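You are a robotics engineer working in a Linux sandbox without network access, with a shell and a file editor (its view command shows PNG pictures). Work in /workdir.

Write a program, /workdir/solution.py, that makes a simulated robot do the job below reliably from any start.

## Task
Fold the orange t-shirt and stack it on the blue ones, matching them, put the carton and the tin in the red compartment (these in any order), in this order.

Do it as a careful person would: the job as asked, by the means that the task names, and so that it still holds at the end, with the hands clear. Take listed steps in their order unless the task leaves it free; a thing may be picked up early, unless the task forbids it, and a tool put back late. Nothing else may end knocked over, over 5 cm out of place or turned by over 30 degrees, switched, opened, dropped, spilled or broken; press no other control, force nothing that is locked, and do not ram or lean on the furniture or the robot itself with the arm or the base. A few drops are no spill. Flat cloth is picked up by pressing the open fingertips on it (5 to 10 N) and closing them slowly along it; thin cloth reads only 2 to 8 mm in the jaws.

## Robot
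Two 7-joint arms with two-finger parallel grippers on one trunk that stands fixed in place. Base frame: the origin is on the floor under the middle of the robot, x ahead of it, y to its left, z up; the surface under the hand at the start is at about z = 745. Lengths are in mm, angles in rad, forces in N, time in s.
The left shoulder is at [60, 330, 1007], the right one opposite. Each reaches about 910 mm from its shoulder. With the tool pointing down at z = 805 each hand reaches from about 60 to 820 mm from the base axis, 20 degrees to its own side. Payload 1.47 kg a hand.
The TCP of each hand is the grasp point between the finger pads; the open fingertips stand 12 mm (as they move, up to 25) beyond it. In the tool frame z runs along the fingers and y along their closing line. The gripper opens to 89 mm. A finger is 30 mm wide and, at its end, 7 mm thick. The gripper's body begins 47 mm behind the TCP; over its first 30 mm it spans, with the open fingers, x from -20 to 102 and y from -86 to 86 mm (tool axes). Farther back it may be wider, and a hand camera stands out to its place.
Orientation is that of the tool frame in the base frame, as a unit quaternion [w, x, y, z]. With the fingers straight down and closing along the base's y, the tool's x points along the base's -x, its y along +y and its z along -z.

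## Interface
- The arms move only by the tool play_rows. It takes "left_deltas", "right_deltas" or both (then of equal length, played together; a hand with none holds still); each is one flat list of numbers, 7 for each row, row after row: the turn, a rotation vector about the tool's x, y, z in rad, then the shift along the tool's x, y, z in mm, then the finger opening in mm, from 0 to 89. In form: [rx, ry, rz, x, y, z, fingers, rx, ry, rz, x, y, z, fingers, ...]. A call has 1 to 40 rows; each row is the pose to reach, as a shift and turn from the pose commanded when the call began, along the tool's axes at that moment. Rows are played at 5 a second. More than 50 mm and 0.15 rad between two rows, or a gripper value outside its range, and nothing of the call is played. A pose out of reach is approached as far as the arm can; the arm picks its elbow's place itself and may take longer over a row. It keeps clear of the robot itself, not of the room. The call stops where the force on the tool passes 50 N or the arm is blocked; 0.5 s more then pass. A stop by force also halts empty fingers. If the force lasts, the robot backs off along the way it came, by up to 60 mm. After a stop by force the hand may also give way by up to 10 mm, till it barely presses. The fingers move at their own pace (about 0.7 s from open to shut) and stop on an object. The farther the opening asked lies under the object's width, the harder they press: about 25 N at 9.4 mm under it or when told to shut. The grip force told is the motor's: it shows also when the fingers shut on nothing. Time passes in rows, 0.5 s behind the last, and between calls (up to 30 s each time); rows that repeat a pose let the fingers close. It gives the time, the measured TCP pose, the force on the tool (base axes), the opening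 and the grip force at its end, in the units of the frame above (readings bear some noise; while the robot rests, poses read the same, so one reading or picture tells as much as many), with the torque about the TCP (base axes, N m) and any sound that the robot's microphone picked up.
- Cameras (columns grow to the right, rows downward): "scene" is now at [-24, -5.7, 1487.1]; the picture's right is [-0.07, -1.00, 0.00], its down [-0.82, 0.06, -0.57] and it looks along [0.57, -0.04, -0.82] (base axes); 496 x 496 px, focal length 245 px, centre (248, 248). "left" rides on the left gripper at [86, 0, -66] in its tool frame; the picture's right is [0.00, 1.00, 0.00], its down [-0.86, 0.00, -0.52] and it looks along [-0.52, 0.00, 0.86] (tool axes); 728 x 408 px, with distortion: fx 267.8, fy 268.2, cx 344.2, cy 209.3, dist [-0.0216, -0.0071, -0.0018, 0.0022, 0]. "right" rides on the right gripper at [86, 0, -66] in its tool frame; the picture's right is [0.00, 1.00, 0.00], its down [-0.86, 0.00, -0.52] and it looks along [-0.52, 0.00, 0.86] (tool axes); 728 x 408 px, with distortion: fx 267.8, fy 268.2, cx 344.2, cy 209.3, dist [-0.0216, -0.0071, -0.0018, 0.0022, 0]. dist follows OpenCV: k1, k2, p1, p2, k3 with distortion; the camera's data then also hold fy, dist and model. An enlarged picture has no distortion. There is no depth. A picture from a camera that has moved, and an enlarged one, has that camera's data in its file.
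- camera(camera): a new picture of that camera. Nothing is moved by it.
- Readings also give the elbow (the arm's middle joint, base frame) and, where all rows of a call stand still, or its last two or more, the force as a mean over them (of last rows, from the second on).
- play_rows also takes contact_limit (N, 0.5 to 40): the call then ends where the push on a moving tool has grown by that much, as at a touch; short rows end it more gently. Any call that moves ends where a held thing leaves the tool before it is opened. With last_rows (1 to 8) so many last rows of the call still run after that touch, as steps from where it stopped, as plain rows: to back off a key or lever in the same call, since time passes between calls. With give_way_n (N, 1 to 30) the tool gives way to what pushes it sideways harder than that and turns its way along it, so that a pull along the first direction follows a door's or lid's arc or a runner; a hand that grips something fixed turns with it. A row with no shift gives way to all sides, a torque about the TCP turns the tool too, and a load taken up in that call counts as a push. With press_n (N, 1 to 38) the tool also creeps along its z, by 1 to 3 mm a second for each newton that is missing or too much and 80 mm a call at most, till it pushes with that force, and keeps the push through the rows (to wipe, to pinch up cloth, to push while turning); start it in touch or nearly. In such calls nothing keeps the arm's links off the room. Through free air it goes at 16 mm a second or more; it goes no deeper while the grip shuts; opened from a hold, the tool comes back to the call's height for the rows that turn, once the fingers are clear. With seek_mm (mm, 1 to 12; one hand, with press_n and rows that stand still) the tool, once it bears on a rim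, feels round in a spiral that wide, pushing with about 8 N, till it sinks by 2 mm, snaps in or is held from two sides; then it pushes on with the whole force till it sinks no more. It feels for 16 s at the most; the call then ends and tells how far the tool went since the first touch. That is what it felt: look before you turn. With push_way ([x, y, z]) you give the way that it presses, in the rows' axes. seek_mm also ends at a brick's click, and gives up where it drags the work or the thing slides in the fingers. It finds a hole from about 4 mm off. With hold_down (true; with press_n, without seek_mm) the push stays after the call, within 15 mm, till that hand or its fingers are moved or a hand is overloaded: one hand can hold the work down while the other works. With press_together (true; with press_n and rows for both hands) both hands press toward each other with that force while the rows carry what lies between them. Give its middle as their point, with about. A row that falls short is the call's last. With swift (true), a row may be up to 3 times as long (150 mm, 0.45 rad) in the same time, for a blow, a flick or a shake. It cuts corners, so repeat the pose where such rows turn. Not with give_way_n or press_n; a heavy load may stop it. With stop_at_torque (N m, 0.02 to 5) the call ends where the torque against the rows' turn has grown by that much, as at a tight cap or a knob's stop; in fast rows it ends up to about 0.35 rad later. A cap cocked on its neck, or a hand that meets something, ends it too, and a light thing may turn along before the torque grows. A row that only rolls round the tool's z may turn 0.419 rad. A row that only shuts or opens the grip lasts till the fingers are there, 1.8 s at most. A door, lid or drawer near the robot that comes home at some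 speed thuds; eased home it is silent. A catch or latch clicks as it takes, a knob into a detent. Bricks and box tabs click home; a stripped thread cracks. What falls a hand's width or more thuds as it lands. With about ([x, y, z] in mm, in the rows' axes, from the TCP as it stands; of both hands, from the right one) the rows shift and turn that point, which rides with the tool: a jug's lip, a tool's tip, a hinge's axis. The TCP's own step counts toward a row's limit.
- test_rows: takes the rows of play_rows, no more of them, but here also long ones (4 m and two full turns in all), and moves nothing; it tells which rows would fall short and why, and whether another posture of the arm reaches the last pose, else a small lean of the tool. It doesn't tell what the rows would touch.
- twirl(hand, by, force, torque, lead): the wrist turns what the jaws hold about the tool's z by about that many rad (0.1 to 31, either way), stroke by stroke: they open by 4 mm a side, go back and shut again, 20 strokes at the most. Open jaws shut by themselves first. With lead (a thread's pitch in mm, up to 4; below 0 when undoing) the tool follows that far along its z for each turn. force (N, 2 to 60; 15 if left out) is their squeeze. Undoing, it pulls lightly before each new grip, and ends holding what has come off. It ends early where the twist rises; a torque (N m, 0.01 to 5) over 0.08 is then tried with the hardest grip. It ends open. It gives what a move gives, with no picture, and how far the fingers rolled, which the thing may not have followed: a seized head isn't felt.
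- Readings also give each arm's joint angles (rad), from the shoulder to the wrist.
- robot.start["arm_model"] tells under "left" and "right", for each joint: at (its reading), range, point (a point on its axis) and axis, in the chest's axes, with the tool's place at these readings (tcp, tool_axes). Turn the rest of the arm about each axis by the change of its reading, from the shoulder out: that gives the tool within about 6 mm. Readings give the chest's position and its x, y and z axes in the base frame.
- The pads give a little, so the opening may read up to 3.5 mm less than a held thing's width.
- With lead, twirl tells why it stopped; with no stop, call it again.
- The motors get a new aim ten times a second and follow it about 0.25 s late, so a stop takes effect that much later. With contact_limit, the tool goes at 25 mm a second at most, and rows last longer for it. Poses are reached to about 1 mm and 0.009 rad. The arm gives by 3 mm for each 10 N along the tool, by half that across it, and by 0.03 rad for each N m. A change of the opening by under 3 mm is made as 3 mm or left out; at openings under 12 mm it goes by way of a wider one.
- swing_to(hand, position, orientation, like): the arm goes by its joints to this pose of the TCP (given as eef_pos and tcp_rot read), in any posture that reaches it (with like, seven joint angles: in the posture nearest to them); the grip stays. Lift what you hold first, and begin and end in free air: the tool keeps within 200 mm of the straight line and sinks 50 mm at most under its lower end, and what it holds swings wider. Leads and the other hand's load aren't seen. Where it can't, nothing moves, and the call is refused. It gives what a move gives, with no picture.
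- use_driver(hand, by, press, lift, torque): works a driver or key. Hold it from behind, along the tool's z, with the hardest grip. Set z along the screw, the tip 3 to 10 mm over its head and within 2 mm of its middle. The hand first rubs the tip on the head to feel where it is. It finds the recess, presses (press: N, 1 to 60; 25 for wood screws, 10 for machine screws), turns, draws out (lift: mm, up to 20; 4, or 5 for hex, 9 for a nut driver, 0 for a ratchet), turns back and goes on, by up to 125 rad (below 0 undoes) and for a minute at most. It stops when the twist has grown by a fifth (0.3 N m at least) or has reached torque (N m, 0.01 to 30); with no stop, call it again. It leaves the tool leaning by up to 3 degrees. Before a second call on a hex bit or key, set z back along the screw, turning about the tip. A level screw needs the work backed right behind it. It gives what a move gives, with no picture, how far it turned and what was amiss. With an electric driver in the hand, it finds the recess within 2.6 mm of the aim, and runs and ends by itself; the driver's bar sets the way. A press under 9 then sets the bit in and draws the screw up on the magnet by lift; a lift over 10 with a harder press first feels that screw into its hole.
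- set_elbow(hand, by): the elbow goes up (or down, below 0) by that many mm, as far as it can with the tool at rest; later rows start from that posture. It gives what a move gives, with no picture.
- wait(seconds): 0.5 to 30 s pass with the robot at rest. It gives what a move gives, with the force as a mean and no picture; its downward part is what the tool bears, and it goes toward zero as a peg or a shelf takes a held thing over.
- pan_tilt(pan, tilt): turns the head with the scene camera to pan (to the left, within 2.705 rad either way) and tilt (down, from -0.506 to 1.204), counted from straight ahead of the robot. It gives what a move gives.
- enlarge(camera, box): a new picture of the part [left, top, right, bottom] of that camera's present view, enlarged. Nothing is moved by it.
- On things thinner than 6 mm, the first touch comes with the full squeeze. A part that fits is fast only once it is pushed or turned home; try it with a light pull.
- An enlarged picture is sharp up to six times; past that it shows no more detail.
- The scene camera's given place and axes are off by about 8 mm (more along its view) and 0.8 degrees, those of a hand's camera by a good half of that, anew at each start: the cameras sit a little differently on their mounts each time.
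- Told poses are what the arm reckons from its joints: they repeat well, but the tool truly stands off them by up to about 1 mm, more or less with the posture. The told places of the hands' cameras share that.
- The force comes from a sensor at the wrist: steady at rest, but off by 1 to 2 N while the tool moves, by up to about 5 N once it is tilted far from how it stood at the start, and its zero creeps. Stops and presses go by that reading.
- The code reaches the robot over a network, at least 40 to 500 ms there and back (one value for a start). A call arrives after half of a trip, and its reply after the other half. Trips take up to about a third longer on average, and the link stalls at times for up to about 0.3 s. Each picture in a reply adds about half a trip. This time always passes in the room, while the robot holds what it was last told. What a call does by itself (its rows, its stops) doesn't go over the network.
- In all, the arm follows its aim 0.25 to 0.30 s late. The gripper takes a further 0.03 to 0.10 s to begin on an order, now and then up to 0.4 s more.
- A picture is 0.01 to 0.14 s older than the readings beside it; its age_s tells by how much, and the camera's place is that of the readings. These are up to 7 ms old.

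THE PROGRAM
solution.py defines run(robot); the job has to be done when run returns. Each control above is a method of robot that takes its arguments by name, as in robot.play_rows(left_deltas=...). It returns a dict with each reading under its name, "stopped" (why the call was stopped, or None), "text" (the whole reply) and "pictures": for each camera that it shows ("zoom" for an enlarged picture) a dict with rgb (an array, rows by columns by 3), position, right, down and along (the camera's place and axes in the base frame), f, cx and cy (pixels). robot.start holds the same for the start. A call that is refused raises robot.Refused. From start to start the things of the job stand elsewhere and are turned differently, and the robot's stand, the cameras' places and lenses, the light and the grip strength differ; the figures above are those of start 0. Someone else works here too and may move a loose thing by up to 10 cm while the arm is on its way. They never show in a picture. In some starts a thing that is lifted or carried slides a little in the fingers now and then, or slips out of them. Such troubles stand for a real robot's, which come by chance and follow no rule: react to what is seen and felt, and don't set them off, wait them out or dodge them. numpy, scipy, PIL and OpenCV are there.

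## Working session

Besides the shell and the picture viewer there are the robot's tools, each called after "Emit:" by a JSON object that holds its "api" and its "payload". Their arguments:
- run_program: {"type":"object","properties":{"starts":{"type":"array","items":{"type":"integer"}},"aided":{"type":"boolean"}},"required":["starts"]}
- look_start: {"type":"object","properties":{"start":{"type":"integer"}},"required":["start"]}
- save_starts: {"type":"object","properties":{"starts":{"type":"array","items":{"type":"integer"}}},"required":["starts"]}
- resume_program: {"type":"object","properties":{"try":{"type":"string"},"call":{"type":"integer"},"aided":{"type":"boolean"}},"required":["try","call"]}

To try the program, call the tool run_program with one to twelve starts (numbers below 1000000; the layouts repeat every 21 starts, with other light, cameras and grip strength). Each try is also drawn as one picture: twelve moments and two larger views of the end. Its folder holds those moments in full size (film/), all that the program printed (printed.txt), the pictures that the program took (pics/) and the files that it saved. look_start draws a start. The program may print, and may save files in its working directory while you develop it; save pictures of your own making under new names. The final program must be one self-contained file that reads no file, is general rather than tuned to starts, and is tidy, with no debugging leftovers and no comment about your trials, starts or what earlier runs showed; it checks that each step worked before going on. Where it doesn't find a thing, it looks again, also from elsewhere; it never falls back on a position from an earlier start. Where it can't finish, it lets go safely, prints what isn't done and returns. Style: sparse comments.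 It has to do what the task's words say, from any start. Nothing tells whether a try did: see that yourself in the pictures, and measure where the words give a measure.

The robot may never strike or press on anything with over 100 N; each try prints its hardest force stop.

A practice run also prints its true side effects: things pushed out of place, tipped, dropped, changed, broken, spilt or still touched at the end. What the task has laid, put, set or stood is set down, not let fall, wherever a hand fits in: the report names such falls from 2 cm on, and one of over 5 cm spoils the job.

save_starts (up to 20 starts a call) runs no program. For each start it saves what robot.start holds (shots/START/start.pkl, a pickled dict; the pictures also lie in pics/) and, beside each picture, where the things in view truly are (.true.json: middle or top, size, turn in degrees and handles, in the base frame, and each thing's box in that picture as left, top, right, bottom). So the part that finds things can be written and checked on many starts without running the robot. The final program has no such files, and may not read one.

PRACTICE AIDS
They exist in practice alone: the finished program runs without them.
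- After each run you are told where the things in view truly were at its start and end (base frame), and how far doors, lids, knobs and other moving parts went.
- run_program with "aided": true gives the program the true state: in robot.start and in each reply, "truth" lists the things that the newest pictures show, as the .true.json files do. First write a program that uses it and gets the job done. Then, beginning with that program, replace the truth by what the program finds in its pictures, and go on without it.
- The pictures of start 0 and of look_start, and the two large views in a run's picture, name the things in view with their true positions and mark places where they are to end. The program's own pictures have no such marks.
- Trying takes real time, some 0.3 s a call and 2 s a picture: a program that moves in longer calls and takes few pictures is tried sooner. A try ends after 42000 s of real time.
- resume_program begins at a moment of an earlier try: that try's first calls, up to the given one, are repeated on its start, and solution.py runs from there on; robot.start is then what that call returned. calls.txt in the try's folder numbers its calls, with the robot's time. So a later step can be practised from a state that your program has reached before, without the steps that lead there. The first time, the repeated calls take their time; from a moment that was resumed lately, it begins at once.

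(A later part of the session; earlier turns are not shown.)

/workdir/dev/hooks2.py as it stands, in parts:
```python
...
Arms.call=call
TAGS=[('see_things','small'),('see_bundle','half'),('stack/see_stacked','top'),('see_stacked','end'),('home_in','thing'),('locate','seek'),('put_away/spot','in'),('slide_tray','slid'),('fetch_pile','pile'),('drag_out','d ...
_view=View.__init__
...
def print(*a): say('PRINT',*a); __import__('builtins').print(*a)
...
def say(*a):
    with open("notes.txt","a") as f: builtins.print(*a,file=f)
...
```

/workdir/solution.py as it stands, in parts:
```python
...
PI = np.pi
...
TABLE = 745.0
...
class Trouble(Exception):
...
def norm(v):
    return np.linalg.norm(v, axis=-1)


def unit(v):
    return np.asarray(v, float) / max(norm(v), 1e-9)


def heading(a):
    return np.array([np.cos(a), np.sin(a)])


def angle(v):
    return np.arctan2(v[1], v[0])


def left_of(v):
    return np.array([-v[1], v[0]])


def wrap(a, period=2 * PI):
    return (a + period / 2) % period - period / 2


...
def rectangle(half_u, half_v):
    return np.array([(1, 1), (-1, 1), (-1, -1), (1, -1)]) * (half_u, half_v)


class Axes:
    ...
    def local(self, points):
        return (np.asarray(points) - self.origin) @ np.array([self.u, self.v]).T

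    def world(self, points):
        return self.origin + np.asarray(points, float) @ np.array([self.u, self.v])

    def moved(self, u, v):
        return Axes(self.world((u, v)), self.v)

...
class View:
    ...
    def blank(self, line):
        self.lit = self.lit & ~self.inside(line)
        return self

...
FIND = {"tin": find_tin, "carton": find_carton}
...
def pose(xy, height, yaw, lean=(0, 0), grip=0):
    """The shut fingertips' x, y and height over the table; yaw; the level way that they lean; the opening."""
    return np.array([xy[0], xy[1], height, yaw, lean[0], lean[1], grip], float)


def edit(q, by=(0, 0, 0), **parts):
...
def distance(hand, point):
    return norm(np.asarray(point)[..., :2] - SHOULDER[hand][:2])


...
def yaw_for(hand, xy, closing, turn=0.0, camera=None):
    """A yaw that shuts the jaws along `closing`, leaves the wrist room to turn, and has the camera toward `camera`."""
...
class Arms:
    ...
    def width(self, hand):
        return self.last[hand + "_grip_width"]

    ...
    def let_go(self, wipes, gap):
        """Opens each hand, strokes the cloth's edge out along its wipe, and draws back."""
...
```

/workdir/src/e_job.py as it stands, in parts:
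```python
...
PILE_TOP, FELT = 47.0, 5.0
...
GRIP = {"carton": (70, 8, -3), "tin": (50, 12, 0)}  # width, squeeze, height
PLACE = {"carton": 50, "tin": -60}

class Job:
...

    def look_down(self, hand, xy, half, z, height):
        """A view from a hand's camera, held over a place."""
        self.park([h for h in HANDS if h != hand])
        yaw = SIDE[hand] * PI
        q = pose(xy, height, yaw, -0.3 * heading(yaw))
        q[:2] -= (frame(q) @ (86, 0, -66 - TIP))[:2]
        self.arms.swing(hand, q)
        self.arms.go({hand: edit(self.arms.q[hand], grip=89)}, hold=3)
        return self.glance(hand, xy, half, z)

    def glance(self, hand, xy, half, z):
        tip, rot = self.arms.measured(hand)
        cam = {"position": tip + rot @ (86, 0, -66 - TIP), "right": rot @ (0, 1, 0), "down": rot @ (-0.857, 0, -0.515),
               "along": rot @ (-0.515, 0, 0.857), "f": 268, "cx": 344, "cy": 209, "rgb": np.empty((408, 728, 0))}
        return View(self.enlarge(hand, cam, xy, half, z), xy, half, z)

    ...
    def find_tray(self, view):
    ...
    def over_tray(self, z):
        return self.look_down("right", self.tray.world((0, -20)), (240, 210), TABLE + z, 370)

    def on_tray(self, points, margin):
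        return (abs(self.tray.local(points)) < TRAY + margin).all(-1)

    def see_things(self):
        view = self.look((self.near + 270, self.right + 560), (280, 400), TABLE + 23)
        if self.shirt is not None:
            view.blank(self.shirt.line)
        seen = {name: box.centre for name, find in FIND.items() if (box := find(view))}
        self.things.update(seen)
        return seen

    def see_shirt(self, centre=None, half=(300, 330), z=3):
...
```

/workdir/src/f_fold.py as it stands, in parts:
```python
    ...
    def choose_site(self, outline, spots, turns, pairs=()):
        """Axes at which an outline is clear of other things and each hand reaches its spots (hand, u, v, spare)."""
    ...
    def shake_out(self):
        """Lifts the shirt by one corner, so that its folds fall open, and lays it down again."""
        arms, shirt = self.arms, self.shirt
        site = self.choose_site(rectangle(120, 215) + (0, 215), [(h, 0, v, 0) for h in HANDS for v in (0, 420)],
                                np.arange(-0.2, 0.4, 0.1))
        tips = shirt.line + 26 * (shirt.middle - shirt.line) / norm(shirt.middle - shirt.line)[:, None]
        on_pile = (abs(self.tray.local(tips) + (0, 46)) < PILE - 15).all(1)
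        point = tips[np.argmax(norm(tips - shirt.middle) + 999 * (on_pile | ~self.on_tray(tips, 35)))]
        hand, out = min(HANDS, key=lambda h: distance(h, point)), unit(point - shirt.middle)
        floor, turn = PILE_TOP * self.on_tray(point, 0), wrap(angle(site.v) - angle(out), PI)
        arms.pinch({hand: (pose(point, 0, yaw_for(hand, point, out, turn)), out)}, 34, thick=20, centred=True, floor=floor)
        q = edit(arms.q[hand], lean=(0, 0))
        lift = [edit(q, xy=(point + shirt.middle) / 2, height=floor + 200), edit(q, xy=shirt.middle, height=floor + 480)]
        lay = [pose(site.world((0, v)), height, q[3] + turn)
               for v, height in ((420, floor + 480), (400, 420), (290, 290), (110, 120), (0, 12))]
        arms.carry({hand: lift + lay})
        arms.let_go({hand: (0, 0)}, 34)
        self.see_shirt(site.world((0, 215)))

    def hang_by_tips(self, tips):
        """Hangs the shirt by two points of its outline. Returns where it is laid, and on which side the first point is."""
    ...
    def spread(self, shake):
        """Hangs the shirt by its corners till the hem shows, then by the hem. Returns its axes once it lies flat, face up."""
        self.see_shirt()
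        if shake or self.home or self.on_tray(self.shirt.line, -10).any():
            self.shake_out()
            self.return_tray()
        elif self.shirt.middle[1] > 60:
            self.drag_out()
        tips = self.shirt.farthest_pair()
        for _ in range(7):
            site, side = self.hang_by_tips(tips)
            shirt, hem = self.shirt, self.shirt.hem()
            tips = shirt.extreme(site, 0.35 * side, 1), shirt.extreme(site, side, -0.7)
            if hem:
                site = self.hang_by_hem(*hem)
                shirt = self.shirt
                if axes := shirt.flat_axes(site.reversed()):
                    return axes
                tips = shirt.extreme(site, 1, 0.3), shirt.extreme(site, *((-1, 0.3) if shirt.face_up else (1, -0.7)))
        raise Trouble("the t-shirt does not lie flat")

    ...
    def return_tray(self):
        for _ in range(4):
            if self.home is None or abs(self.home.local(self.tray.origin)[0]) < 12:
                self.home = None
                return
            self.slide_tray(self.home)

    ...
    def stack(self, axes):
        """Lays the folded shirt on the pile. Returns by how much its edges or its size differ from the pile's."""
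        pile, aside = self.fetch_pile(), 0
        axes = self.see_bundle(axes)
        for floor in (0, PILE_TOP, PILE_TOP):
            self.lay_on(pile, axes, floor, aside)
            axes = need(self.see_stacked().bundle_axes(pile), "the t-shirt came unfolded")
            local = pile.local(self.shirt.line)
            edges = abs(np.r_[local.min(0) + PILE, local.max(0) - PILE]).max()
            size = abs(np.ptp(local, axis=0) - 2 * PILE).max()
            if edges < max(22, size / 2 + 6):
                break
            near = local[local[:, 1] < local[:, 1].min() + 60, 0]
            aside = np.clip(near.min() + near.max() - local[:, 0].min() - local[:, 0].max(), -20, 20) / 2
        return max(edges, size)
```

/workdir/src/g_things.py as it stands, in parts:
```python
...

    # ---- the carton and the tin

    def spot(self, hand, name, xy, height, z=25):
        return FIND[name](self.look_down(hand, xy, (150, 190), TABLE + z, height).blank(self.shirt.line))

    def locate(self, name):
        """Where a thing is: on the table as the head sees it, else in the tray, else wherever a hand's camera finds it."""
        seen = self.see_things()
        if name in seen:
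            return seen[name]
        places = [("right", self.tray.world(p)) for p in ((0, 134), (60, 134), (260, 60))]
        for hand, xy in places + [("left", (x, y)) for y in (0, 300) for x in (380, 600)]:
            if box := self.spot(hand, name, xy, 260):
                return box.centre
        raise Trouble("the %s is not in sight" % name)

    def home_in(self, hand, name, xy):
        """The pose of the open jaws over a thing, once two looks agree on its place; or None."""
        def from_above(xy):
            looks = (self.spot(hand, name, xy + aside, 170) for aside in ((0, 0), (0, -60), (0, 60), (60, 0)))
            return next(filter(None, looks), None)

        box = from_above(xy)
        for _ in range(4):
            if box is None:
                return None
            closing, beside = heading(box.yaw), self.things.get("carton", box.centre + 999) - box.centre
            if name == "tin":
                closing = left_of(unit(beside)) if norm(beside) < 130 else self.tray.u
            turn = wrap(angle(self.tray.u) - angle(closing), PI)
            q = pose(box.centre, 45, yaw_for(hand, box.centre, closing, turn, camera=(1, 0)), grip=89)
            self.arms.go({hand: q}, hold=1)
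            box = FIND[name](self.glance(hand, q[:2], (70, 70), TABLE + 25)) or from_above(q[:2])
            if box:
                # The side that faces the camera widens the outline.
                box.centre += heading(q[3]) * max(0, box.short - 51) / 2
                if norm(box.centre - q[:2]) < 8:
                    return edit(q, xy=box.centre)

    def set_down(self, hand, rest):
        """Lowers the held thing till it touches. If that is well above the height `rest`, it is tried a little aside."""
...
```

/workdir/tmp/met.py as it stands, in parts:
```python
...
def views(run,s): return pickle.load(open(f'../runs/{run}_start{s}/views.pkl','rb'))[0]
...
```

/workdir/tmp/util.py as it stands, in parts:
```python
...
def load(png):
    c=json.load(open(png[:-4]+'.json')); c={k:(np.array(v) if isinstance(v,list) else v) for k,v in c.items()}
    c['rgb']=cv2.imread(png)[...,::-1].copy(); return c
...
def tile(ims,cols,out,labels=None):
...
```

View /workdir/tmp/o.png

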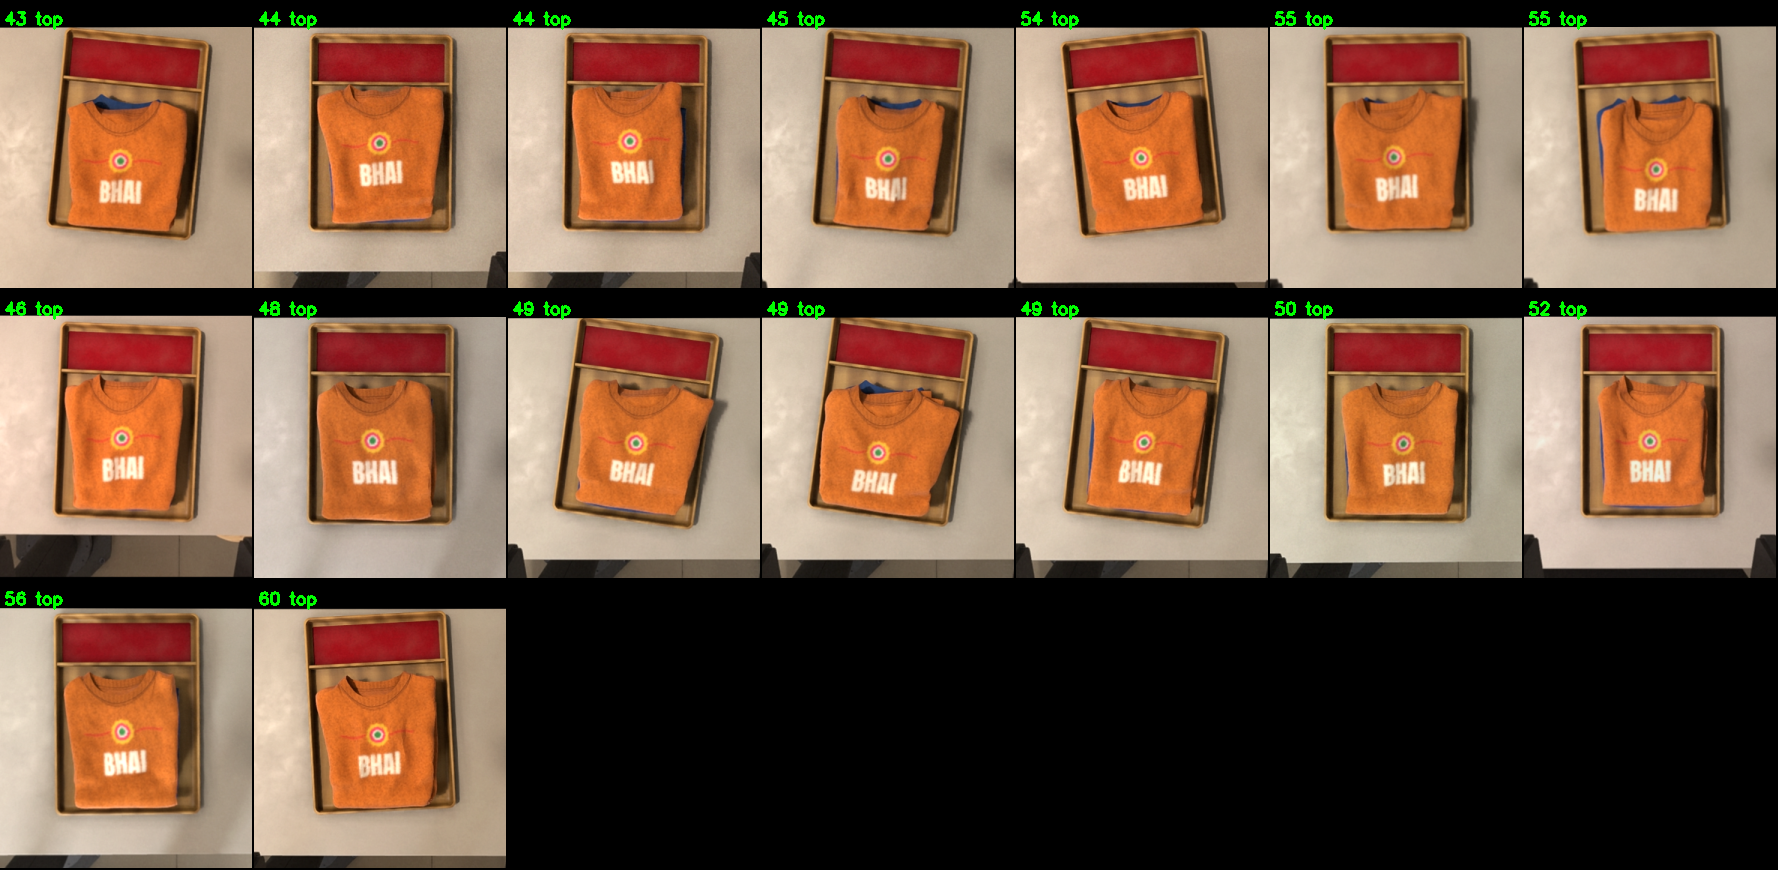

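```bash
cd /workdir/tmp && python - <<'E'
import pickle,numpy as np,cv2
from util import *
ims=[];lab=[]
for s in (12,11,15,16):
    L=pickle.load(open(f'../runs/013_start{s}/log.pkl','rb'))
    im=[r for t,r in L if t=='hang4'][0]['pictures']['zoom']['rgb']; ims.append(cv2.resize(im,None,fx=400/im.shape[0],fy=400/im.shape[0],interpolation=cv2.INTER_AREA)); lab.append(s)
for s in (55,49):
    V=pickle.load(open(f'../runs/015_start{s}/views.pkl','rb'))[0]
    k=[i for i,v in enumerate(V) if v[0]=='shaken'][0]
    for v in [v for v in V[k:] if v[0] in('shaken','heap')][:2]:
        im=v[3]; im=im[100:-100,300:-300] if im.shape[1]>900 else im
        ims.append(cv2.resize(im,None,fx=400/im.shape[0],fy=400/im.shape[0],interpolation=cv2.INTER_AREA)); lab.append(f'{s} {v[0]}')
tile(ims,4,'o.png',lab)
E
n=$(grep -n "shake_out/pinch" ../runs/015_start55/notes.txt | head -1 | cut -d: -f1); sed -n "$n,$((n+21))p" ../runs/015_start55/notes.txt | sed -E "s/ real [0-9]+//; s/, \[-?[0-9]+\.[0-9], [^]]*\]//g; s/look_down/ld/" | cut -c1-190
```

```text
116 swing spread/shake_out/pinch/swing t 305.8 ('l', [541, 560, 1010], 39.7) ('r', [397, -197, 942], 88.7)   
117 play_ spread/shake_out/pinch t 308.4 ('l', [541, 560, 1010], 39.7) ('r', [398, -199, 838], 34.4)   
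118 play_ spread/shake_out/pinch t 317.0 ('l', [541, 560, 1010], 39.7) ('r', [399, -198, 825], 2.5)   
119 play_ spread/shake_out/carry t 325.7 ('l', [541, 559, 1010], 39.7) ('r', [270, 8, 779], 2.5)   
120 play_ spread/shake_out/let_go t 329.2 ('l', [541, 559, 1010], 39.7) ('r', [270, 7, 937], 34.4)   
121 swing spread/shake_out/see_shirt/look/park/swing t 331.6 ('l', [541, 559, 1010], 39.7) ('r', [540, -531, 1010], 34.4)   
122 enlar spread/shake_out/see_shirt/look/enlarge t 331.6 ('l', [541, 559, 1010], 39.7) ('r', [540, -531, 1010], 34.4)   
123 swing spread/return_tray/slide_tray/swing t 334.9 ('l', [541, 559, 1010], 39.7) ('r', [511, -87, 940], 34.4)   
124 play_ spread/return_tray/slide_tray t 337.2 ('l', [541, 559, 1010], 39.7) ('r', [511, -86, 856], 84.0)   
125 play_ spread/return_tray/slide_tray t 342.5 ('l', [541, 559, 1010], 39.7) ('r', [510, -86, 765], 84.3)   
126 play_ spread/return_tray/slide_tray t 347.0 ('l', [541, 559, 1010], 39.7) ('r', [450, -331, 765], 84.3)   
127 play_ spread/return_tray/slide_tray t 349.3 ('l', [541, 559, 1010], 39.7) ('r', [449, -319, 940], 84.0)   
128 swing spread/return_tray/slide_tray/over_tray/ld/swing t 351.4 ('l', [541, 559, 1010], 39.7) ('r', [357, -476, 1139], 84.0)   
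129 play_ spread/return_tray/slide_tray/over_tray/ld t 353.4 ('l', [541, 559, 1010], 39.7) ('r', [358, -476, 1139], 88.7)   
130 enlar spread/return_tray/slide_tray/over_tray/ld/glance/enlarge t 353.4 ('l', [541, 559, 1010], 39.7) ('r', [358, -476, 1139], 88.7)   
131 swing spread/hang_by_tips/choose_site/see_things/look/park/swing t 356.0 ('l', [540, 560, 1010], 39.7) ('r', [540, -530, 1009], 88.7)   
132 enlar spread/hang_by_tips/choose_site/see_things/look/enlarge t 356.0 ('l', [540, 560, 1010], 39.7) ('r', [540, -530, 1009], 88.7)   
133 swing spread/hang_by_tips/take/pinch/swing t 360.2 ('l', [289, 21, 895], 39.7) ('r', [540, -530, 1010], 88.7)   
134 swing spread/hang_by_tips/take/pinch/swing t 362.8 ('l', [288, 21, 895], 39.7) ('r', [533, -103, 895], 88.7)   
135 play_ spread/hang_by_tips/take/pinch t 364.8 ('l', [288, 22, 780], 35.6) ('r', [534, -103, 780], 36.0)   
136 play_ spread/hang_by_tips/take/pinch t 367.8 ('l', [289, 21, 770], 0.0) ('r', [534, -103, 770], 0.0)   
137 play_ spread/hang_by_tips/take/pinch t 370.7 ('l', [288, 22, 795], 36.0) ('r', [533, -104, 794], 36.0)   
```

View /workdir/tmp/o.png

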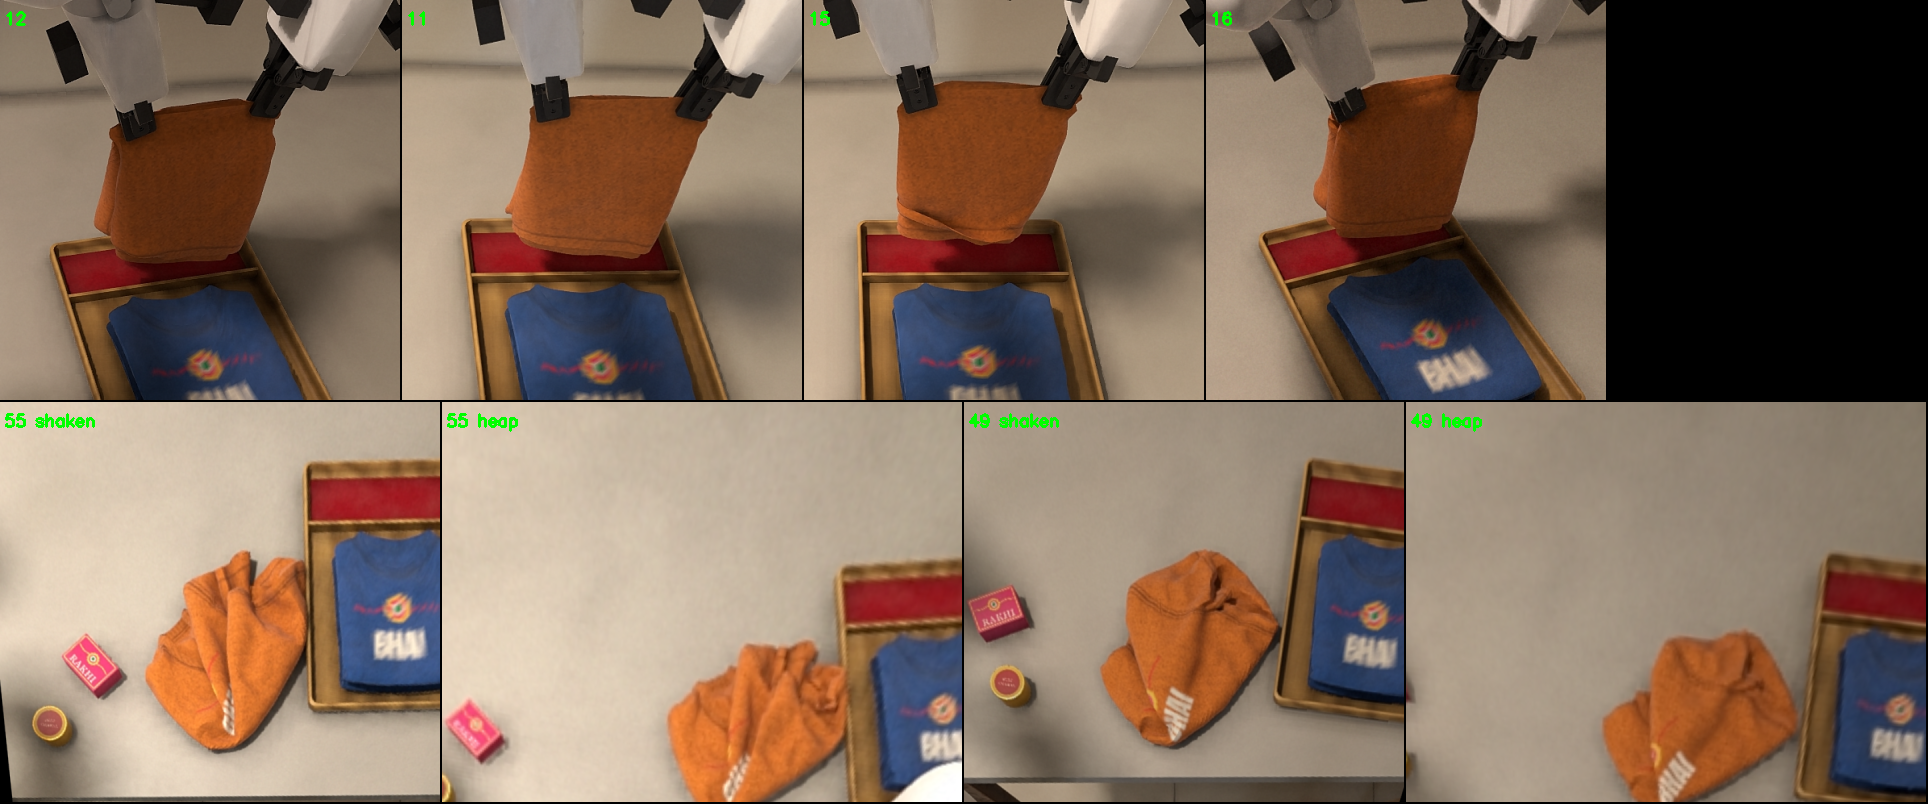

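```bash
cd /workdir && python - <<'E'
def sub(f,a,b):
    t=open(f).read(); assert a in t,(f,a); open(f,'w').write(t.replace(a,b,1))
f='src/f_fold.py'
sub(f,'''        site = self.choose_site(rectangle(120, 215) + (0, 215), [''','''        site = self.choose_site(rectangle(160, 215) + (-50, 215), [''')
sub(f,'''        arms.let_go({hand: (0, 0)}, 34)
        self.see_shirt(site.world((0, 215)))
''','''        arms.let_go({hand: (0, 0)}, 34)
        self.return_tray()
        self.see_shirt(site.world((0, 215)))
''')
sub(f,'''            self.shake_out()
            self.return_tray()
''','''            self.shake_out()
''')
sub(f,'if edges < max(22, size / 2 + 6):','if edges < 22 or size >= 25:')
t=open('src/g_things.py').read()
t=t[:t.index('    # ---- the carton')]+'''    # ---- the carton and the tin

    def spot(self, hand, name, xy, height):
        return FIND[name](self.look_down(hand, xy, (150, 190), TABLE + 26, height).blank(self.shirt.line))

    def from_above(self, hand, name, xy):
        looks = (self.spot(hand, name, xy + aside, 170) for aside in ((0, 0), (0, -60), (0, 60), (60, 0)))
        return next(filter(None, looks), None)

    def locate(self, name):
        """Where a thing is: on the table as the head sees it, else in the tray, else wherever a hand's camera finds it."""
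        seen = self.see_things()
        if name in seen:
            return seen[name]
        places = [("right", self.tray.world(p)) for p in ((0, 134), (60, 134), (260, 60))]
        for hand, xy in places + [("left", (x, y)) for y in (0, 300) for x in (380, 600)]:
            if box := self.spot(hand, name, xy, 260):
                return box.centre
        raise Trouble("the %s is not in sight" % name)

    def home_in(self, hand, name, xy):
        """The pose of the open jaws over a thing, once two looks agree on its place; or None."""
        box = self.from_above(hand, name, xy)
        for _ in range(4):
            if box is None or self.on_tray(box.centre, 62):
                return None
            closing, beside = heading(box.yaw), self.things.get("carton", box.centre + 999) - box.centre
            if name == "tin":
                closing = left_of(unit(beside)) if norm(beside) < 130 else self.tray.u
            turn = wrap(angle(self.tray.u) - angle(closing), PI)
            q = pose(box.centre, 45, yaw_for(hand, box.centre, closing, turn, camera=(1, 0)), grip=89)
            self.arms.go({hand: q}, hold=1)
            box = FIND[name](self.glance(hand, q[:2], (70, 70), TABLE + 25)) or self.from_above(hand, name, q[:2])
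            if box:
                # The side that faces the camera widens the outline.
                box.centre += heading(q[3]) * max(0, box.short - 51) / 2
                if norm(box.centre - q[:2]) < 8:
                    return edit(q, xy=box.centre)

    def set_down(self, hand, rest):
        """Lowers the held thing till it touches. If that is well above the height `rest`, it is tried a little aside."""
        arms, above = self.arms, self.arms.q[hand]
        for aside in (0, 9, -9, 0):
            q = edit(above, by=(*aside * self.tray.v, 0))
            arms.go({hand: [edit(arms.q[hand], height=q[2]), q]})
            arms.go({hand: edit(q, height=rest - 7)}, step=4, contact_limit=4)
            if arms.q[hand][2] < rest + 6:
                return

    def shift(self, hand, name, xy, places, floor):
        """Takes a thing and carries it low by way of some places, rising for the tray or the other thing."""
        arms, (size, squeeze, low) = self.arms, GRIP[name]
        q = self.home_in(hand, name, xy)
        if q is None:
            return
        arms.go({hand: edit(q, height=40)})
        if not arms.go({hand: edit(q, height=low)}, step=8, contact_limit=5):
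            q = edit(q, height=low, grip=size - squeeze)
            arms.go({hand: q}, hold=5)
            if size - 6 < arms.width(hand) < size + 2:
                way, yaw = np.linspace(q[:2], places[0], 30), q[3] + wrap(angle(self.tray.v) - q[3], PI)
                blocked = any(norm(way - p).min() < 95 for other, p in self.things.items() if other != name)
                up = 33 if blocked else 7
                path = [edit(q, xy=p, height=low + (33 if i else up), yaw=yaw) for i, p in enumerate(places)]
                arms.go({hand: [edit(q, height=low + up)] + path}, step=30)
                if arms.width(hand) > size - 6:
                    self.set_down(hand, low + floor)
        q = edit(arms.q[hand], grip=min(89, max(size, arms.width(hand)) + 16))
        arms.go({hand: [q, q, q, edit(q, by=(0, 0, 35)), edit(q, height=170)]}, step=(40, 40, 40, 20, 46))
        self.things.pop(name, None)

    def nudge(self, xy, goal):
        """Slides a thing that the jaws cannot get round, with the fingertips on its top."""
        arms = self.arms
        q = pose(xy, 55, yaw_for("right", xy, self.tray.u, camera=(1, 0)))
        arms.go({"right": [edit(q, height=140), q]}, hold=1)
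        if arms.go({"right": edit(q, height=20)}, step=2.5, contact_limit=2):
            arms.go({"right": edit(arms.q["right"], xy=goal)}, step=6, press_n=4)
        arms.go({"right": edit(arms.q["right"], height=170)})

    def put_away(self, name):
        for _ in range(10):
            xy = self.locate(name)
            if not self.on_tray(xy, 120) and (distance("right", xy) > 600 or xy[1] > 110):
                halfway = np.array([max(470, self.near + 130), max(-120, self.tray.origin[1] + 270)])
                self.shift("left", name, xy, [halfway], 0)
                continue
            self.find_tray(self.over_tray(7))
            felt = self.tray.moved(0, 131)
            place = felt.world((PLACE[name], 0))
            if not self.on_tray(xy, 78):
                self.shift("right", name, xy, [felt.world((215, -20)), felt.world((200, 0)), place], FELT)
            elif box := self.from_above("right", name, xy):
                u, v = felt.local(box.centre)
                if abs(u - PLACE[name]) < 40 and abs(v) < 18:
                    return
                self.nudge(box.centre, place if self.on_tray(box.centre, 0) else felt.world((230, v)))
        raise Trouble("the %s does not get into the red compartment" % name)

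'''
open('src/g_things.py','w').write(t)
sub('src/e_job.py','PLACE = {"carton": 50,','PLACE = {"carton": 52,')
sub('dev/hooks2.py',"('put_away/spot','in')","('put_away/from_above','in')")
E
cat > dev/fp.py <<'E'
import pickle,sys,numpy as np,glob
FP={}
for f in glob.glob('/workdir/shots/*/start.pkl'):
    s=pickle.load(open(f,'rb')); FP[(float(s['left_eef_pos'][0]),round(float(np.sum(s['pictures']['scene']['position'])),1))]=int(f.split('/')[-2])
print('FP=%r\ndef number(robot): return FP.get((float(robot.start["left_eef_pos"][0]),round(float(np.sum(robot.start["pictures"]["scene"]["position"])),1)),-1)'%FP)
E
cat > dev/v16.py <<'E'
# drops at the rim, without the shirt
def variant(robot):
    n=number(robot); k={0:0,1:1,2:2,3:3,4:4,5:5,6:6,7:7}.get(n,0)
    drop={'tin':(160,146,128,110,60,135,175,120)[k],'carton':(170,150,135,118,100,128,185,142)[k]}; say('variant',n,drop)
    Job.fold_and_stack=lambda s:s.see_shirt()
    Job.see_stacked=lambda s:None
    go=Arms.go
    def g(s,goals,**a):
        p=goals.get('right'); j=JOB[0]
        if a.get('step')==30 and isinstance(p,list) and len(p)==4:
            name='tin' if s.width('right')<60 else 'carton'
            if name in drop:
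                p=p[:3]+[edit(p[3],xy=j.tray.world((drop.pop(name),131)))]; go(s,{'right':p},**a)
                go(s,{'right':edit(p[3],grip=p[3][6]+24)},hold=3); go(s,{'right':edit(p[3],height=70,grip=p[3][6]+24)}); go(s,{'right':edit(p[3],height=70)},hold=3); return 'left the tool'
        return go(s,goals,**a)
    Arms.go=g
E
(cat src/*.py dev/hooks2.py; python dev/fp.py; cat dev/v16.py) > solution.py; cd tmp; python dry.py 0 | cut -c1-600; grep -c . notes.txt; grep -v "^[0-9]" notes.txt | cut -c1-200
```

```text
Stopped: the orange t-shirt is not in sight. Not done: folding and stacking the t-shirt, putting the tin away, putting the carton away.
0 21.3 []  [] ['PRINT Stopped: the orange t-shirt is not in sight. Not done: folding and stacking the t-shirt, putting the tin away, putting the carton away.'] 
45
variant 0 {'tin': 160, 'carton': 170}
PRINT Stopped: the orange t-shirt is not in sight. Not done: folding and stacking the t-shirt, putting the tin away, putting the carton away.
fix [0.0, 0.0, 0.0, 0.0, 0.0, 0.0] tray (array([ 427.32483174, -528.22562426]), array([0.99760868, 0.06911531]))
```

Emit:
{"api": "run_program", "payload": {"starts": [0,1,2,3,4,5,6,7], "aided": true}}

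```text
start 0: the program ran to its end; ended at 329 s after 217 calls; force stops 0; side effects: none; picture: runs/016_start0/film.png
truly, at the start (base frame, mm): orange t-shirt middle [657.0, 272.0, 777.0], its own corners (two of the hem, then the upper outer ends) [[578.0, 278.0, 746.0], [651.0, 276.0, 746.0], [693.0, 167.0, 746.0], [613.0, 356.0, 746.0]], the middle of its top edge [737.0, 238.0, 750.0], 21% lying open; carton middle [389.0, 164.0, 757.0], turned 0.0 degrees; red compartment top [561.0, -519.0, 750.0], turned -86.0 degrees; tin middle [281.0, 200.0, 758.0], turned -113.0 degrees
truly, at the end (base frame, mm): orange t-shirt middle [657.0, 272.0, 777.0], its own corners (two of the hem, then the upper outer ends) [[578.0, 278.0, 746.0], [651.0, 276.0, 746.0], [693.0, 167.0, 746.0], [613.0, 356.0, 746.0]], the middle of its top edge [737.0, 238.0, 750.0], 21% lying open; carton middle [556.0, -470.0, 762.0], turned -87.0 degrees; red compartment top [561.0, -519.0, 750.0], turned -86.0 degrees; tin middle [564.0, -581.0, 763.0], turned -93.0 degrees; folded blue t-shirt middle [382.0, -530.0, 781.0], turned -86.0 degrees; gift tray middle [428.0, -527.0, 756.0], turned -86.0 degrees; folded blue t-shirt middle [389.0, -528.0, 760.0], turned -86.0 degrees

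start 1: the program ran to its end; ended at 348 s after 200 calls; force stops 0; side effects: none; picture: runs/016_start1/film.png
truly, at the start (base frame, mm): orange t-shirt middle [584.0, 223.0, 777.0], its own corners (two of the hem, then the upper outer ends) [[510.0, 195.0, 746.0], [577.0, 224.0, 746.0], [660.0, 142.0, 746.0], [509.0, 280.0, 746.0]], the middle of its top edge [671.0, 226.0, 750.0], 21% lying open; carton middle [408.0, 127.0, 757.0], turned 75.0 degrees; red compartment top [576.0, -590.0, 750.0], turned -96.0 degrees; tin middle [277.0, 171.0, 758.0], turned -82.0 degrees
truly, at the end (base frame, mm): orange t-shirt middle [584.0, 223.0, 777.0], its own corners (two of the hem, then the upper outer ends) [[510.0, 195.0, 746.0], [577.0, 224.0, 746.0], [660.0, 142.0, 746.0], [509.0, 280.0, 746.0]], the middle of its top edge [671.0, 226.0, 750.0], 21% lying open; carton middle [408.0, 127.0, 757.0], turned 75.0 degrees; red compartment top [576.0, -590.0, 750.0], turned -96.0 degrees; tin middle [585.0, -442.0, 770.0], turned -147.0 degrees; folded blue t-shirt middle [397.0, -572.0, 781.0], turned -96.0 degrees; gift tray middle [443.0, -577.0, 756.0], turned -96.0 degrees; folded blue t-shirt middle [401.0, -578.0, 760.0], turned -96.0 degrees
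Stopped: the tin does not get into the red compartment. Not done: putting the tin away, putting the carton away.

start 2: the program ran to its end; ended at 600 s after 318 calls; force stops 1, the hardest at 110 N; side effects: hamper was pushed out of place; picture: runs/016_start2/film.png
truly, at the start (base frame, mm): orange t-shirt middle [735.0, 321.0, 777.0], its own corners (two of the hem, then the upper outer ends) [[658.0, 304.0, 746.0], [728.0, 323.0, 746.0], [800.0, 231.0, 746.0], [669.0, 388.0, 746.0]], the middle of its top edge [822.0, 311.0, 750.0], 21% lying open; carton middle [470.0, 251.0, 757.0], turned -170.0 degrees; red compartment top [607.0, -425.0, 750.0], turned -90.0 degrees; tin middle [384.0, 328.0, 758.0], turned -70.0 degrees
truly, at the end (base frame, mm): orange t-shirt middle [735.0, 321.0, 777.0], its own corners (two of the hem, then the upper outer ends) [[658.0, 304.0, 746.0], [728.0, 323.0, 746.0], [800.0, 231.0, 746.0], [669.0, 388.0, 746.0]], the middle of its top edge [822.0, 311.0, 750.0], 21% lying open; carton middle [631.0, -603.0, 771.0], turned -131.0 degrees; red compartment top [541.0, -721.0, 750.0], turned -131.0 degrees; tin middle [494.0, -764.0, 763.0], turned -66.0 degrees; folded blue t-shirt middle [404.0, -604.0, 781.0], turned -131.0 degrees; folded blue t-shirt middle [404.0, -605.0, 760.0], turned -131.0 degrees; gift tray middle [439.0, -634.0, 756.0], turned -131.0 degrees
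Stopped: the carton does not get into the red compartment. Not done: putting the carton away.

start 3: the program ran to its end; ended at 595 s after 331 calls; force stops 0; side effects: hamper was pushed out of place; picture: runs/016_start3/film.png
truly, at the start (base frame, mm): orange t-shirt middle [693.0, 149.0, 777.0], its own corners (two of the hem, then the upper outer ends) [[618.0, 124.0, 746.0], [686.0, 151.0, 746.0], [767.0, 67.0, 746.0], [620.0, 209.0, 746.0]], the middle of its top edge [780.0, 150.0, 750.0], 20% lying open; carton middle [381.0, 123.0, 757.0], turned -125.0 degrees; red compartment top [566.0, -589.0, 750.0], turned -94.0 degrees; tin middle [294.0, 145.0, 758.0], turned -98.0 degrees
truly, at the end (base frame, mm): orange t-shirt middle [693.0, 149.0, 777.0], its own corners (two of the hem, then the upper outer ends) [[618.0, 124.0, 746.0], [686.0, 151.0, 746.0], [767.0, 67.0, 746.0], [620.0, 209.0, 746.0]], the middle of its top edge [780.0, 150.0, 750.0], 20% lying open; carton middle [537.0, -807.0, 772.0], turned -136.0 degrees; red compartment top [465.0, -877.0, 750.0], turned -136.0 degrees; tin middle [422.0, -914.0, 763.0], turned -123.0 degrees; folded blue t-shirt middle [341.0, -747.0, 781.0], turned -136.0 degrees; folded blue t-shirt middle [339.0, -748.0, 760.0], turned -136.0 degrees; gift tray middle [372.0, -780.0, 756.0], turned -136.0 degrees
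Stopped: the carton does not get into the red compartment. Not done: putting the carton away.

start 4: the program ran to its end; ended at 287 s after 165 calls; force stops 0; side effects: none; picture: runs/016_start4/film.png
truly, at the start (base frame, mm): orange t-shirt middle [694.0, 264.0, 777.0], its own corners (two of the hem, then the upper outer ends) [[615.0, 260.0, 746.0], [687.0, 268.0, 746.0], [743.0, 165.0, 746.0], [639.0, 342.0, 746.0]], the middle of its top edge [778.0, 241.0, 750.0], 21% lying open; carton middle [505.0, 174.0, 757.0], turned 158.0 degrees; red compartment top [670.0, -536.0, 750.0], turned -92.0 degrees; tin middle [373.0, 223.0, 758.0], turned -80.0 degrees
truly, at the end (base frame, mm): orange t-shirt middle [694.0, 264.0, 777.0], its own corners (two of the hem, then the upper outer ends) [[615.0, 260.0, 746.0], [687.0, 268.0, 746.0], [743.0, 165.0, 746.0], [639.0, 342.0, 746.0]], the middle of its top edge [778.0, 241.0, 750.0], 21% lying open; carton middle [660.0, -445.0, 770.0], turned 88.0 degrees; red compartment top [670.0, -536.0, 750.0], turned -92.0 degrees; tin middle [662.0, -594.0, 763.0], turned -83.0 degrees; folded blue t-shirt middle [490.0, -530.0, 781.0], turned -92.0 degrees; folded blue t-shirt middle [495.0, -533.0, 760.0], turned -92.0 degrees; gift tray middle [536.0, -532.0, 756.0], turned -92.0 degrees

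start 5: the program ran to its end; ended at 309 s after 202 calls; force stops 0; side effects: none; picture: runs/016_start5/film.png
truly, at the start (base frame, mm): orange t-shirt middle [663.0, 222.0, 777.0], its own corners (two of the hem, then the upper outer ends) [[588.0, 248.0, 746.0], [658.0, 227.0, 746.0], [671.0, 111.0, 746.0], [642.0, 314.0, 746.0]], the middle of its top edge [732.0, 169.0, 750.0], 20% lying open; carton middle [435.0, 224.0, 757.0], turned 93.0 degrees; red compartment top [571.0, -489.0, 750.0], turned -92.0 degrees; tin middle [283.0, 269.0, 758.0], turned -94.0 degrees
truly, at the end (base frame, mm): orange t-shirt middle [663.0, 222.0, 777.0], its own corners (two of the hem, then the upper outer ends) [[588.0, 248.0, 746.0], [658.0, 227.0, 746.0], [671.0, 111.0, 746.0], [642.0, 314.0, 746.0]], the middle of its top edge [732.0, 169.0, 750.0], 20% lying open; carton middle [435.0, 224.0, 757.0], turned 93.0 degrees; red compartment top [571.0, -489.0, 750.0], turned -92.0 degrees; tin middle [577.0, -342.0, 770.0], turned -104.0 degrees; folded blue t-shirt middle [391.0, -482.0, 781.0], turned -92.0 degrees; gift tray middle [437.0, -484.0, 756.0], turned -92.0 degrees; folded blue t-shirt middle [395.0, -485.0, 760.0], turned -92.0 degrees
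Stopped: the tin does not get into the red compartment. Not done: putting the tin away, putting the carton away.

start 6: the program ran to its end; ended at 295 s after 187 calls; force stops 0; side effects: none; picture: runs/016_start6/film.png
truly, at the start (base frame, mm): orange t-shirt middle [653.0, 277.0, 777.0], its own corners (two of the hem, then the upper outer ends) [[577.0, 300.0, 746.0], [648.0, 282.0, 746.0], [666.0, 167.0, 746.0], [627.0, 368.0, 746.0]], the middle of its top edge [724.0, 227.0, 750.0], 20% lying open; carton middle [432.0, 264.0, 757.0], turned -21.0 degrees; red compartment top [571.0, -477.0, 750.0], turned -91.0 degrees; tin middle [334.0, 256.0, 758.0], turned -97.0 degrees
truly, at the end (base frame, mm): orange t-shirt middle [653.0, 277.0, 777.0], its own corners (two of the hem, then the upper outer ends) [[577.0, 300.0, 746.0], [648.0, 282.0, 746.0], [666.0, 167.0, 746.0], [627.0, 368.0, 746.0]], the middle of its top edge [724.0, 227.0, 750.0], 20% lying open; carton middle [561.0, -425.0, 762.0], turned -91.0 degrees; red compartment top [571.0, -477.0, 750.0], turned -91.0 degrees; tin middle [562.0, -538.0, 763.0], turned -97.0 degrees; folded blue t-shirt middle [391.0, -475.0, 781.0], turned -91.0 degrees; gift tray middle [437.0, -476.0, 756.0], turned -91.0 degrees; folded blue t-shirt middle [396.0, -477.0, 760.0], turned -91.0 degrees

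start 7: the program ran to its end; ended at 318 s after 178 calls; force stops 0; side effects: hamper was pushed out of place; picture: runs/016_start7/film.png
truly, at the start (base frame, mm): orange t-shirt middle [723.0, 288.0, 777.0], its own corners (two of the hem, then the upper outer ends) [[644.0, 277.0, 746.0], [716.0, 290.0, 746.0], [780.0, 193.0, 746.0], [663.0, 360.0, 746.0]], the middle of its top edge [809.0, 271.0, 750.0], 20% lying open; carton middle [486.0, 326.0, 757.0], turned -70.0 degrees; red compartment top [611.0, -451.0, 750.0], turned -99.0 degrees; tin middle [377.0, 308.0, 758.0], turned -98.0 degrees
truly, at the end (base frame, mm): orange t-shirt middle [723.0, 288.0, 777.0], its own corners (two of the hem, then the upper outer ends) [[644.0, 277.0, 746.0], [716.0, 290.0, 746.0], [780.0, 193.0, 746.0], [663.0, 360.0, 746.0]], the middle of its top edge [809.0, 271.0, 750.0], 20% lying open; carton middle [486.0, 326.0, 757.0], turned -70.0 degrees; red compartment top [478.0, -735.0, 750.0], turned -147.0 degrees; tin middle [565.0, -676.0, 772.0], turned -157.0 degrees; folded blue t-shirt middle [380.0, -584.0, 781.0], turned -147.0 degrees; folded blue t-shirt middle [377.0, -588.0, 760.0], turned -147.0 degrees; gift tray middle [405.0, -623.0, 756.0], turned -147.0 degrees
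Stopped: the tin does not get into the red compartment. Not done: putting the tin away, putting the carton away.
```

```bash
cd /workdir/tmp && python - <<'E'
import pickle,numpy as np,cv2
from util import *
ims=[];lab=[]
for s in range(8):
    V=[v for v in pickle.load(open(f'../runs/016_start{s}/views.pkl','rb'))[0] if v[0]=='in']
    for v in V[:8] if s not in(1,5,7) else V[:4]:
        ims.append(cv2.resize(v[3][60:240,80:300],None,fx=.95,fy=.95)); lab.append(s)
tile(ims,9,'o.png',lab)
E
n=$(grep -n "passed its limit" ../runs/016_start2/notes.txt | head -1 | cut -d: -f1); sed -n "$((n-3)),$((n+1))p" ../runs/016_start2/notes.txt | sed -E "s/\('l'[^)]*\) //; s/ real [0-9]+//" | cut -c1-260; for s in 1 2 5 7; do grep nudge ../runs/016_start$s/notes.txt | head -8 | sed -E "s/\('l'[^)]*\) //; s/ real [0-9]+//; s/play_ put_away.nudge//" | cut -c1-110; echo; done
```

```text
155 swing put_away/over_tray/look_down/swing t 296.4 ('r', [348, -636, 1139], [0.2, -0.1, -0.7], 88.7)   
156 play_ put_away/over_tray/look_down/g t 298.0 ('r', [348, -636, 1139], [0.2, -0.2, -0.6], 88.7)   
157 enlar put_away/over_tray/look_down/glance/enlarge t 298.0 ('r', [348, -636, 1139], [0.2, -0.2, -0.6], 88.7)   
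158 swing put_away/from_above/spot/look_down/swing t 300.2 ('r', [426, -764, 957], [0.0, 0.5, 0.4], 88.7)  stopped (right hand): the force on the tool passed its limit at 110 N (the readings are from after the stop); the commanded pose is now the measured one 
159 play_ put_away/from_above/spot/look_down/g t 302.7 ('r', [426, -763, 957], [0.1, 0.0, -0.5], 88.7)   
67 /g t 121.6 ('r', [593, -436, 824], [-0.2, 0.1, -0.1], 0.0)   
68 /g t 124.3 ('r', [593, -436, 809], [-0.3, 0.2, 0.3], 0.0)  stopped in row 9 (right hand): the force on the 
69 /g t 127.7 ('r', [600, -360, 786], [-0.4, 0.1, 0.1], 0.0)   
70 /g t 129.3 ('r', [599, -360, 940], [-0.2, 0.5, -0.3], 0.0)   
85 /g t 150.3 ('r', [592, -436, 825], [-0.6, 0.3, -0.1], 0.0)   
86 /g t 152.9 ('r', [592, -436, 809], [-0.1, 0.2, 0.2], 0.0)  stopped in row 9 (right hand): the force on the 
87 /g t 156.3 ('r', [599, -360, 785], [-0.5, 0.1, -0.4], 0.0)   
88 /g t 157.9 ('r', [598, -360, 940], [-0.5, 0.2, -0.8], 0.0)   

71 /g t 121.7 ('r', [592, -328, 825], [-0.2, 0.3, -0.1], 0.0)   
72 /g t 124.4 ('r', [592, -329, 807], [0.1, -0.3, 0.3], 0.0)  stopped in row 9 (right hand): the force on the 
73 /g t 131.0 ('r', [598, -497, 774], [-0.2, 2.5, 5.0], 0.0)   
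74 /g t 133.5 ('r', [599, -497, 936], [0.2, 0.3, -0.2], 0.0)   
86 /g t 151.5 ('r', [610, -383, 824], [0.3, 0.2, -0.1], 0.0)   
87 /g t 154.0 ('r', [610, -383, 808], [0.3, -0.3, 0.3], 0.0)  stopped in row 9 (right hand): the force on the 
88 /g t 160.7 ('r', [593, -553, 774], [-0.3, 3.3, 4.9], 0.0)   
89 /g t 163.2 ('r', [593, -553, 936], [0.0, 0.1, -0.4], 0.0)   

69 /g t 111.3 ('r', [580, -340, 825], [0.2, 0.0, 0.0], 0.0)   
70 /g t 113.3 ('r', [580, -340, 813], [0.4, 0.3, 0.1], 0.0)  stopped in row 7 (right hand): the force on the t
71 /g t 116.8 ('r', [583, -256, 790], [0.4, -0.2, 0.0], 0.0)   
72 /g t 118.2 ('r', [583, -256, 940], [-0.1, -0.2, -0.5], 0.0)   
87 /g t 137.3 ('r', [579, -340, 825], [0.4, 0.0, -0.1], 0.0)   
88 /g t 139.3 ('r', [579, -340, 813], [0.1, 0.1, 0.0], 0.0)  stopped in row 7 (right hand): the force on the t
89 /g t 142.8 ('r', [582, -256, 788], [0.6, -0.3, -0.1], 0.0)   
90 /g t 144.2 ('r', [582, -256, 941], [0.5, -0.5, -0.5], 0.0)   

66 /g t 107.2 ('r', [624, -341, 825], [0.0, 0.0, -0.4], 0.0)   
67 /g t 108.9 ('r', [625, -340, 817], [0.1, -0.9, 1.0], 0.0)  stopped in row 5 (right hand): the force on the 
68 /g t 115.2 ('r', [600, -505, 775], [-0.7, 2.4, 4.6], 0.0)   
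69 /g t 116.7 ('r', [598, -505, 937], [0.0, -0.1, -0.5], 0.0)   
81 /g t 133.0 ('r', [630, -373, 825], [0.4, -0.1, -0.1], 0.0)   
82 /g t 135.0 ('r', [630, -374, 814], [-0.2, -0.1, -0.1], 0.0)  stopped in row 7 (right hand): the force on th
83 /g t 141.3 ('r', [595, -533, 775], [0.1, 1.2, 4.4], 0.0)   
84 /g t 142.8 ('r', [594, -532, 936], [0.1, -0.2, -0.8], 0.0)   
```

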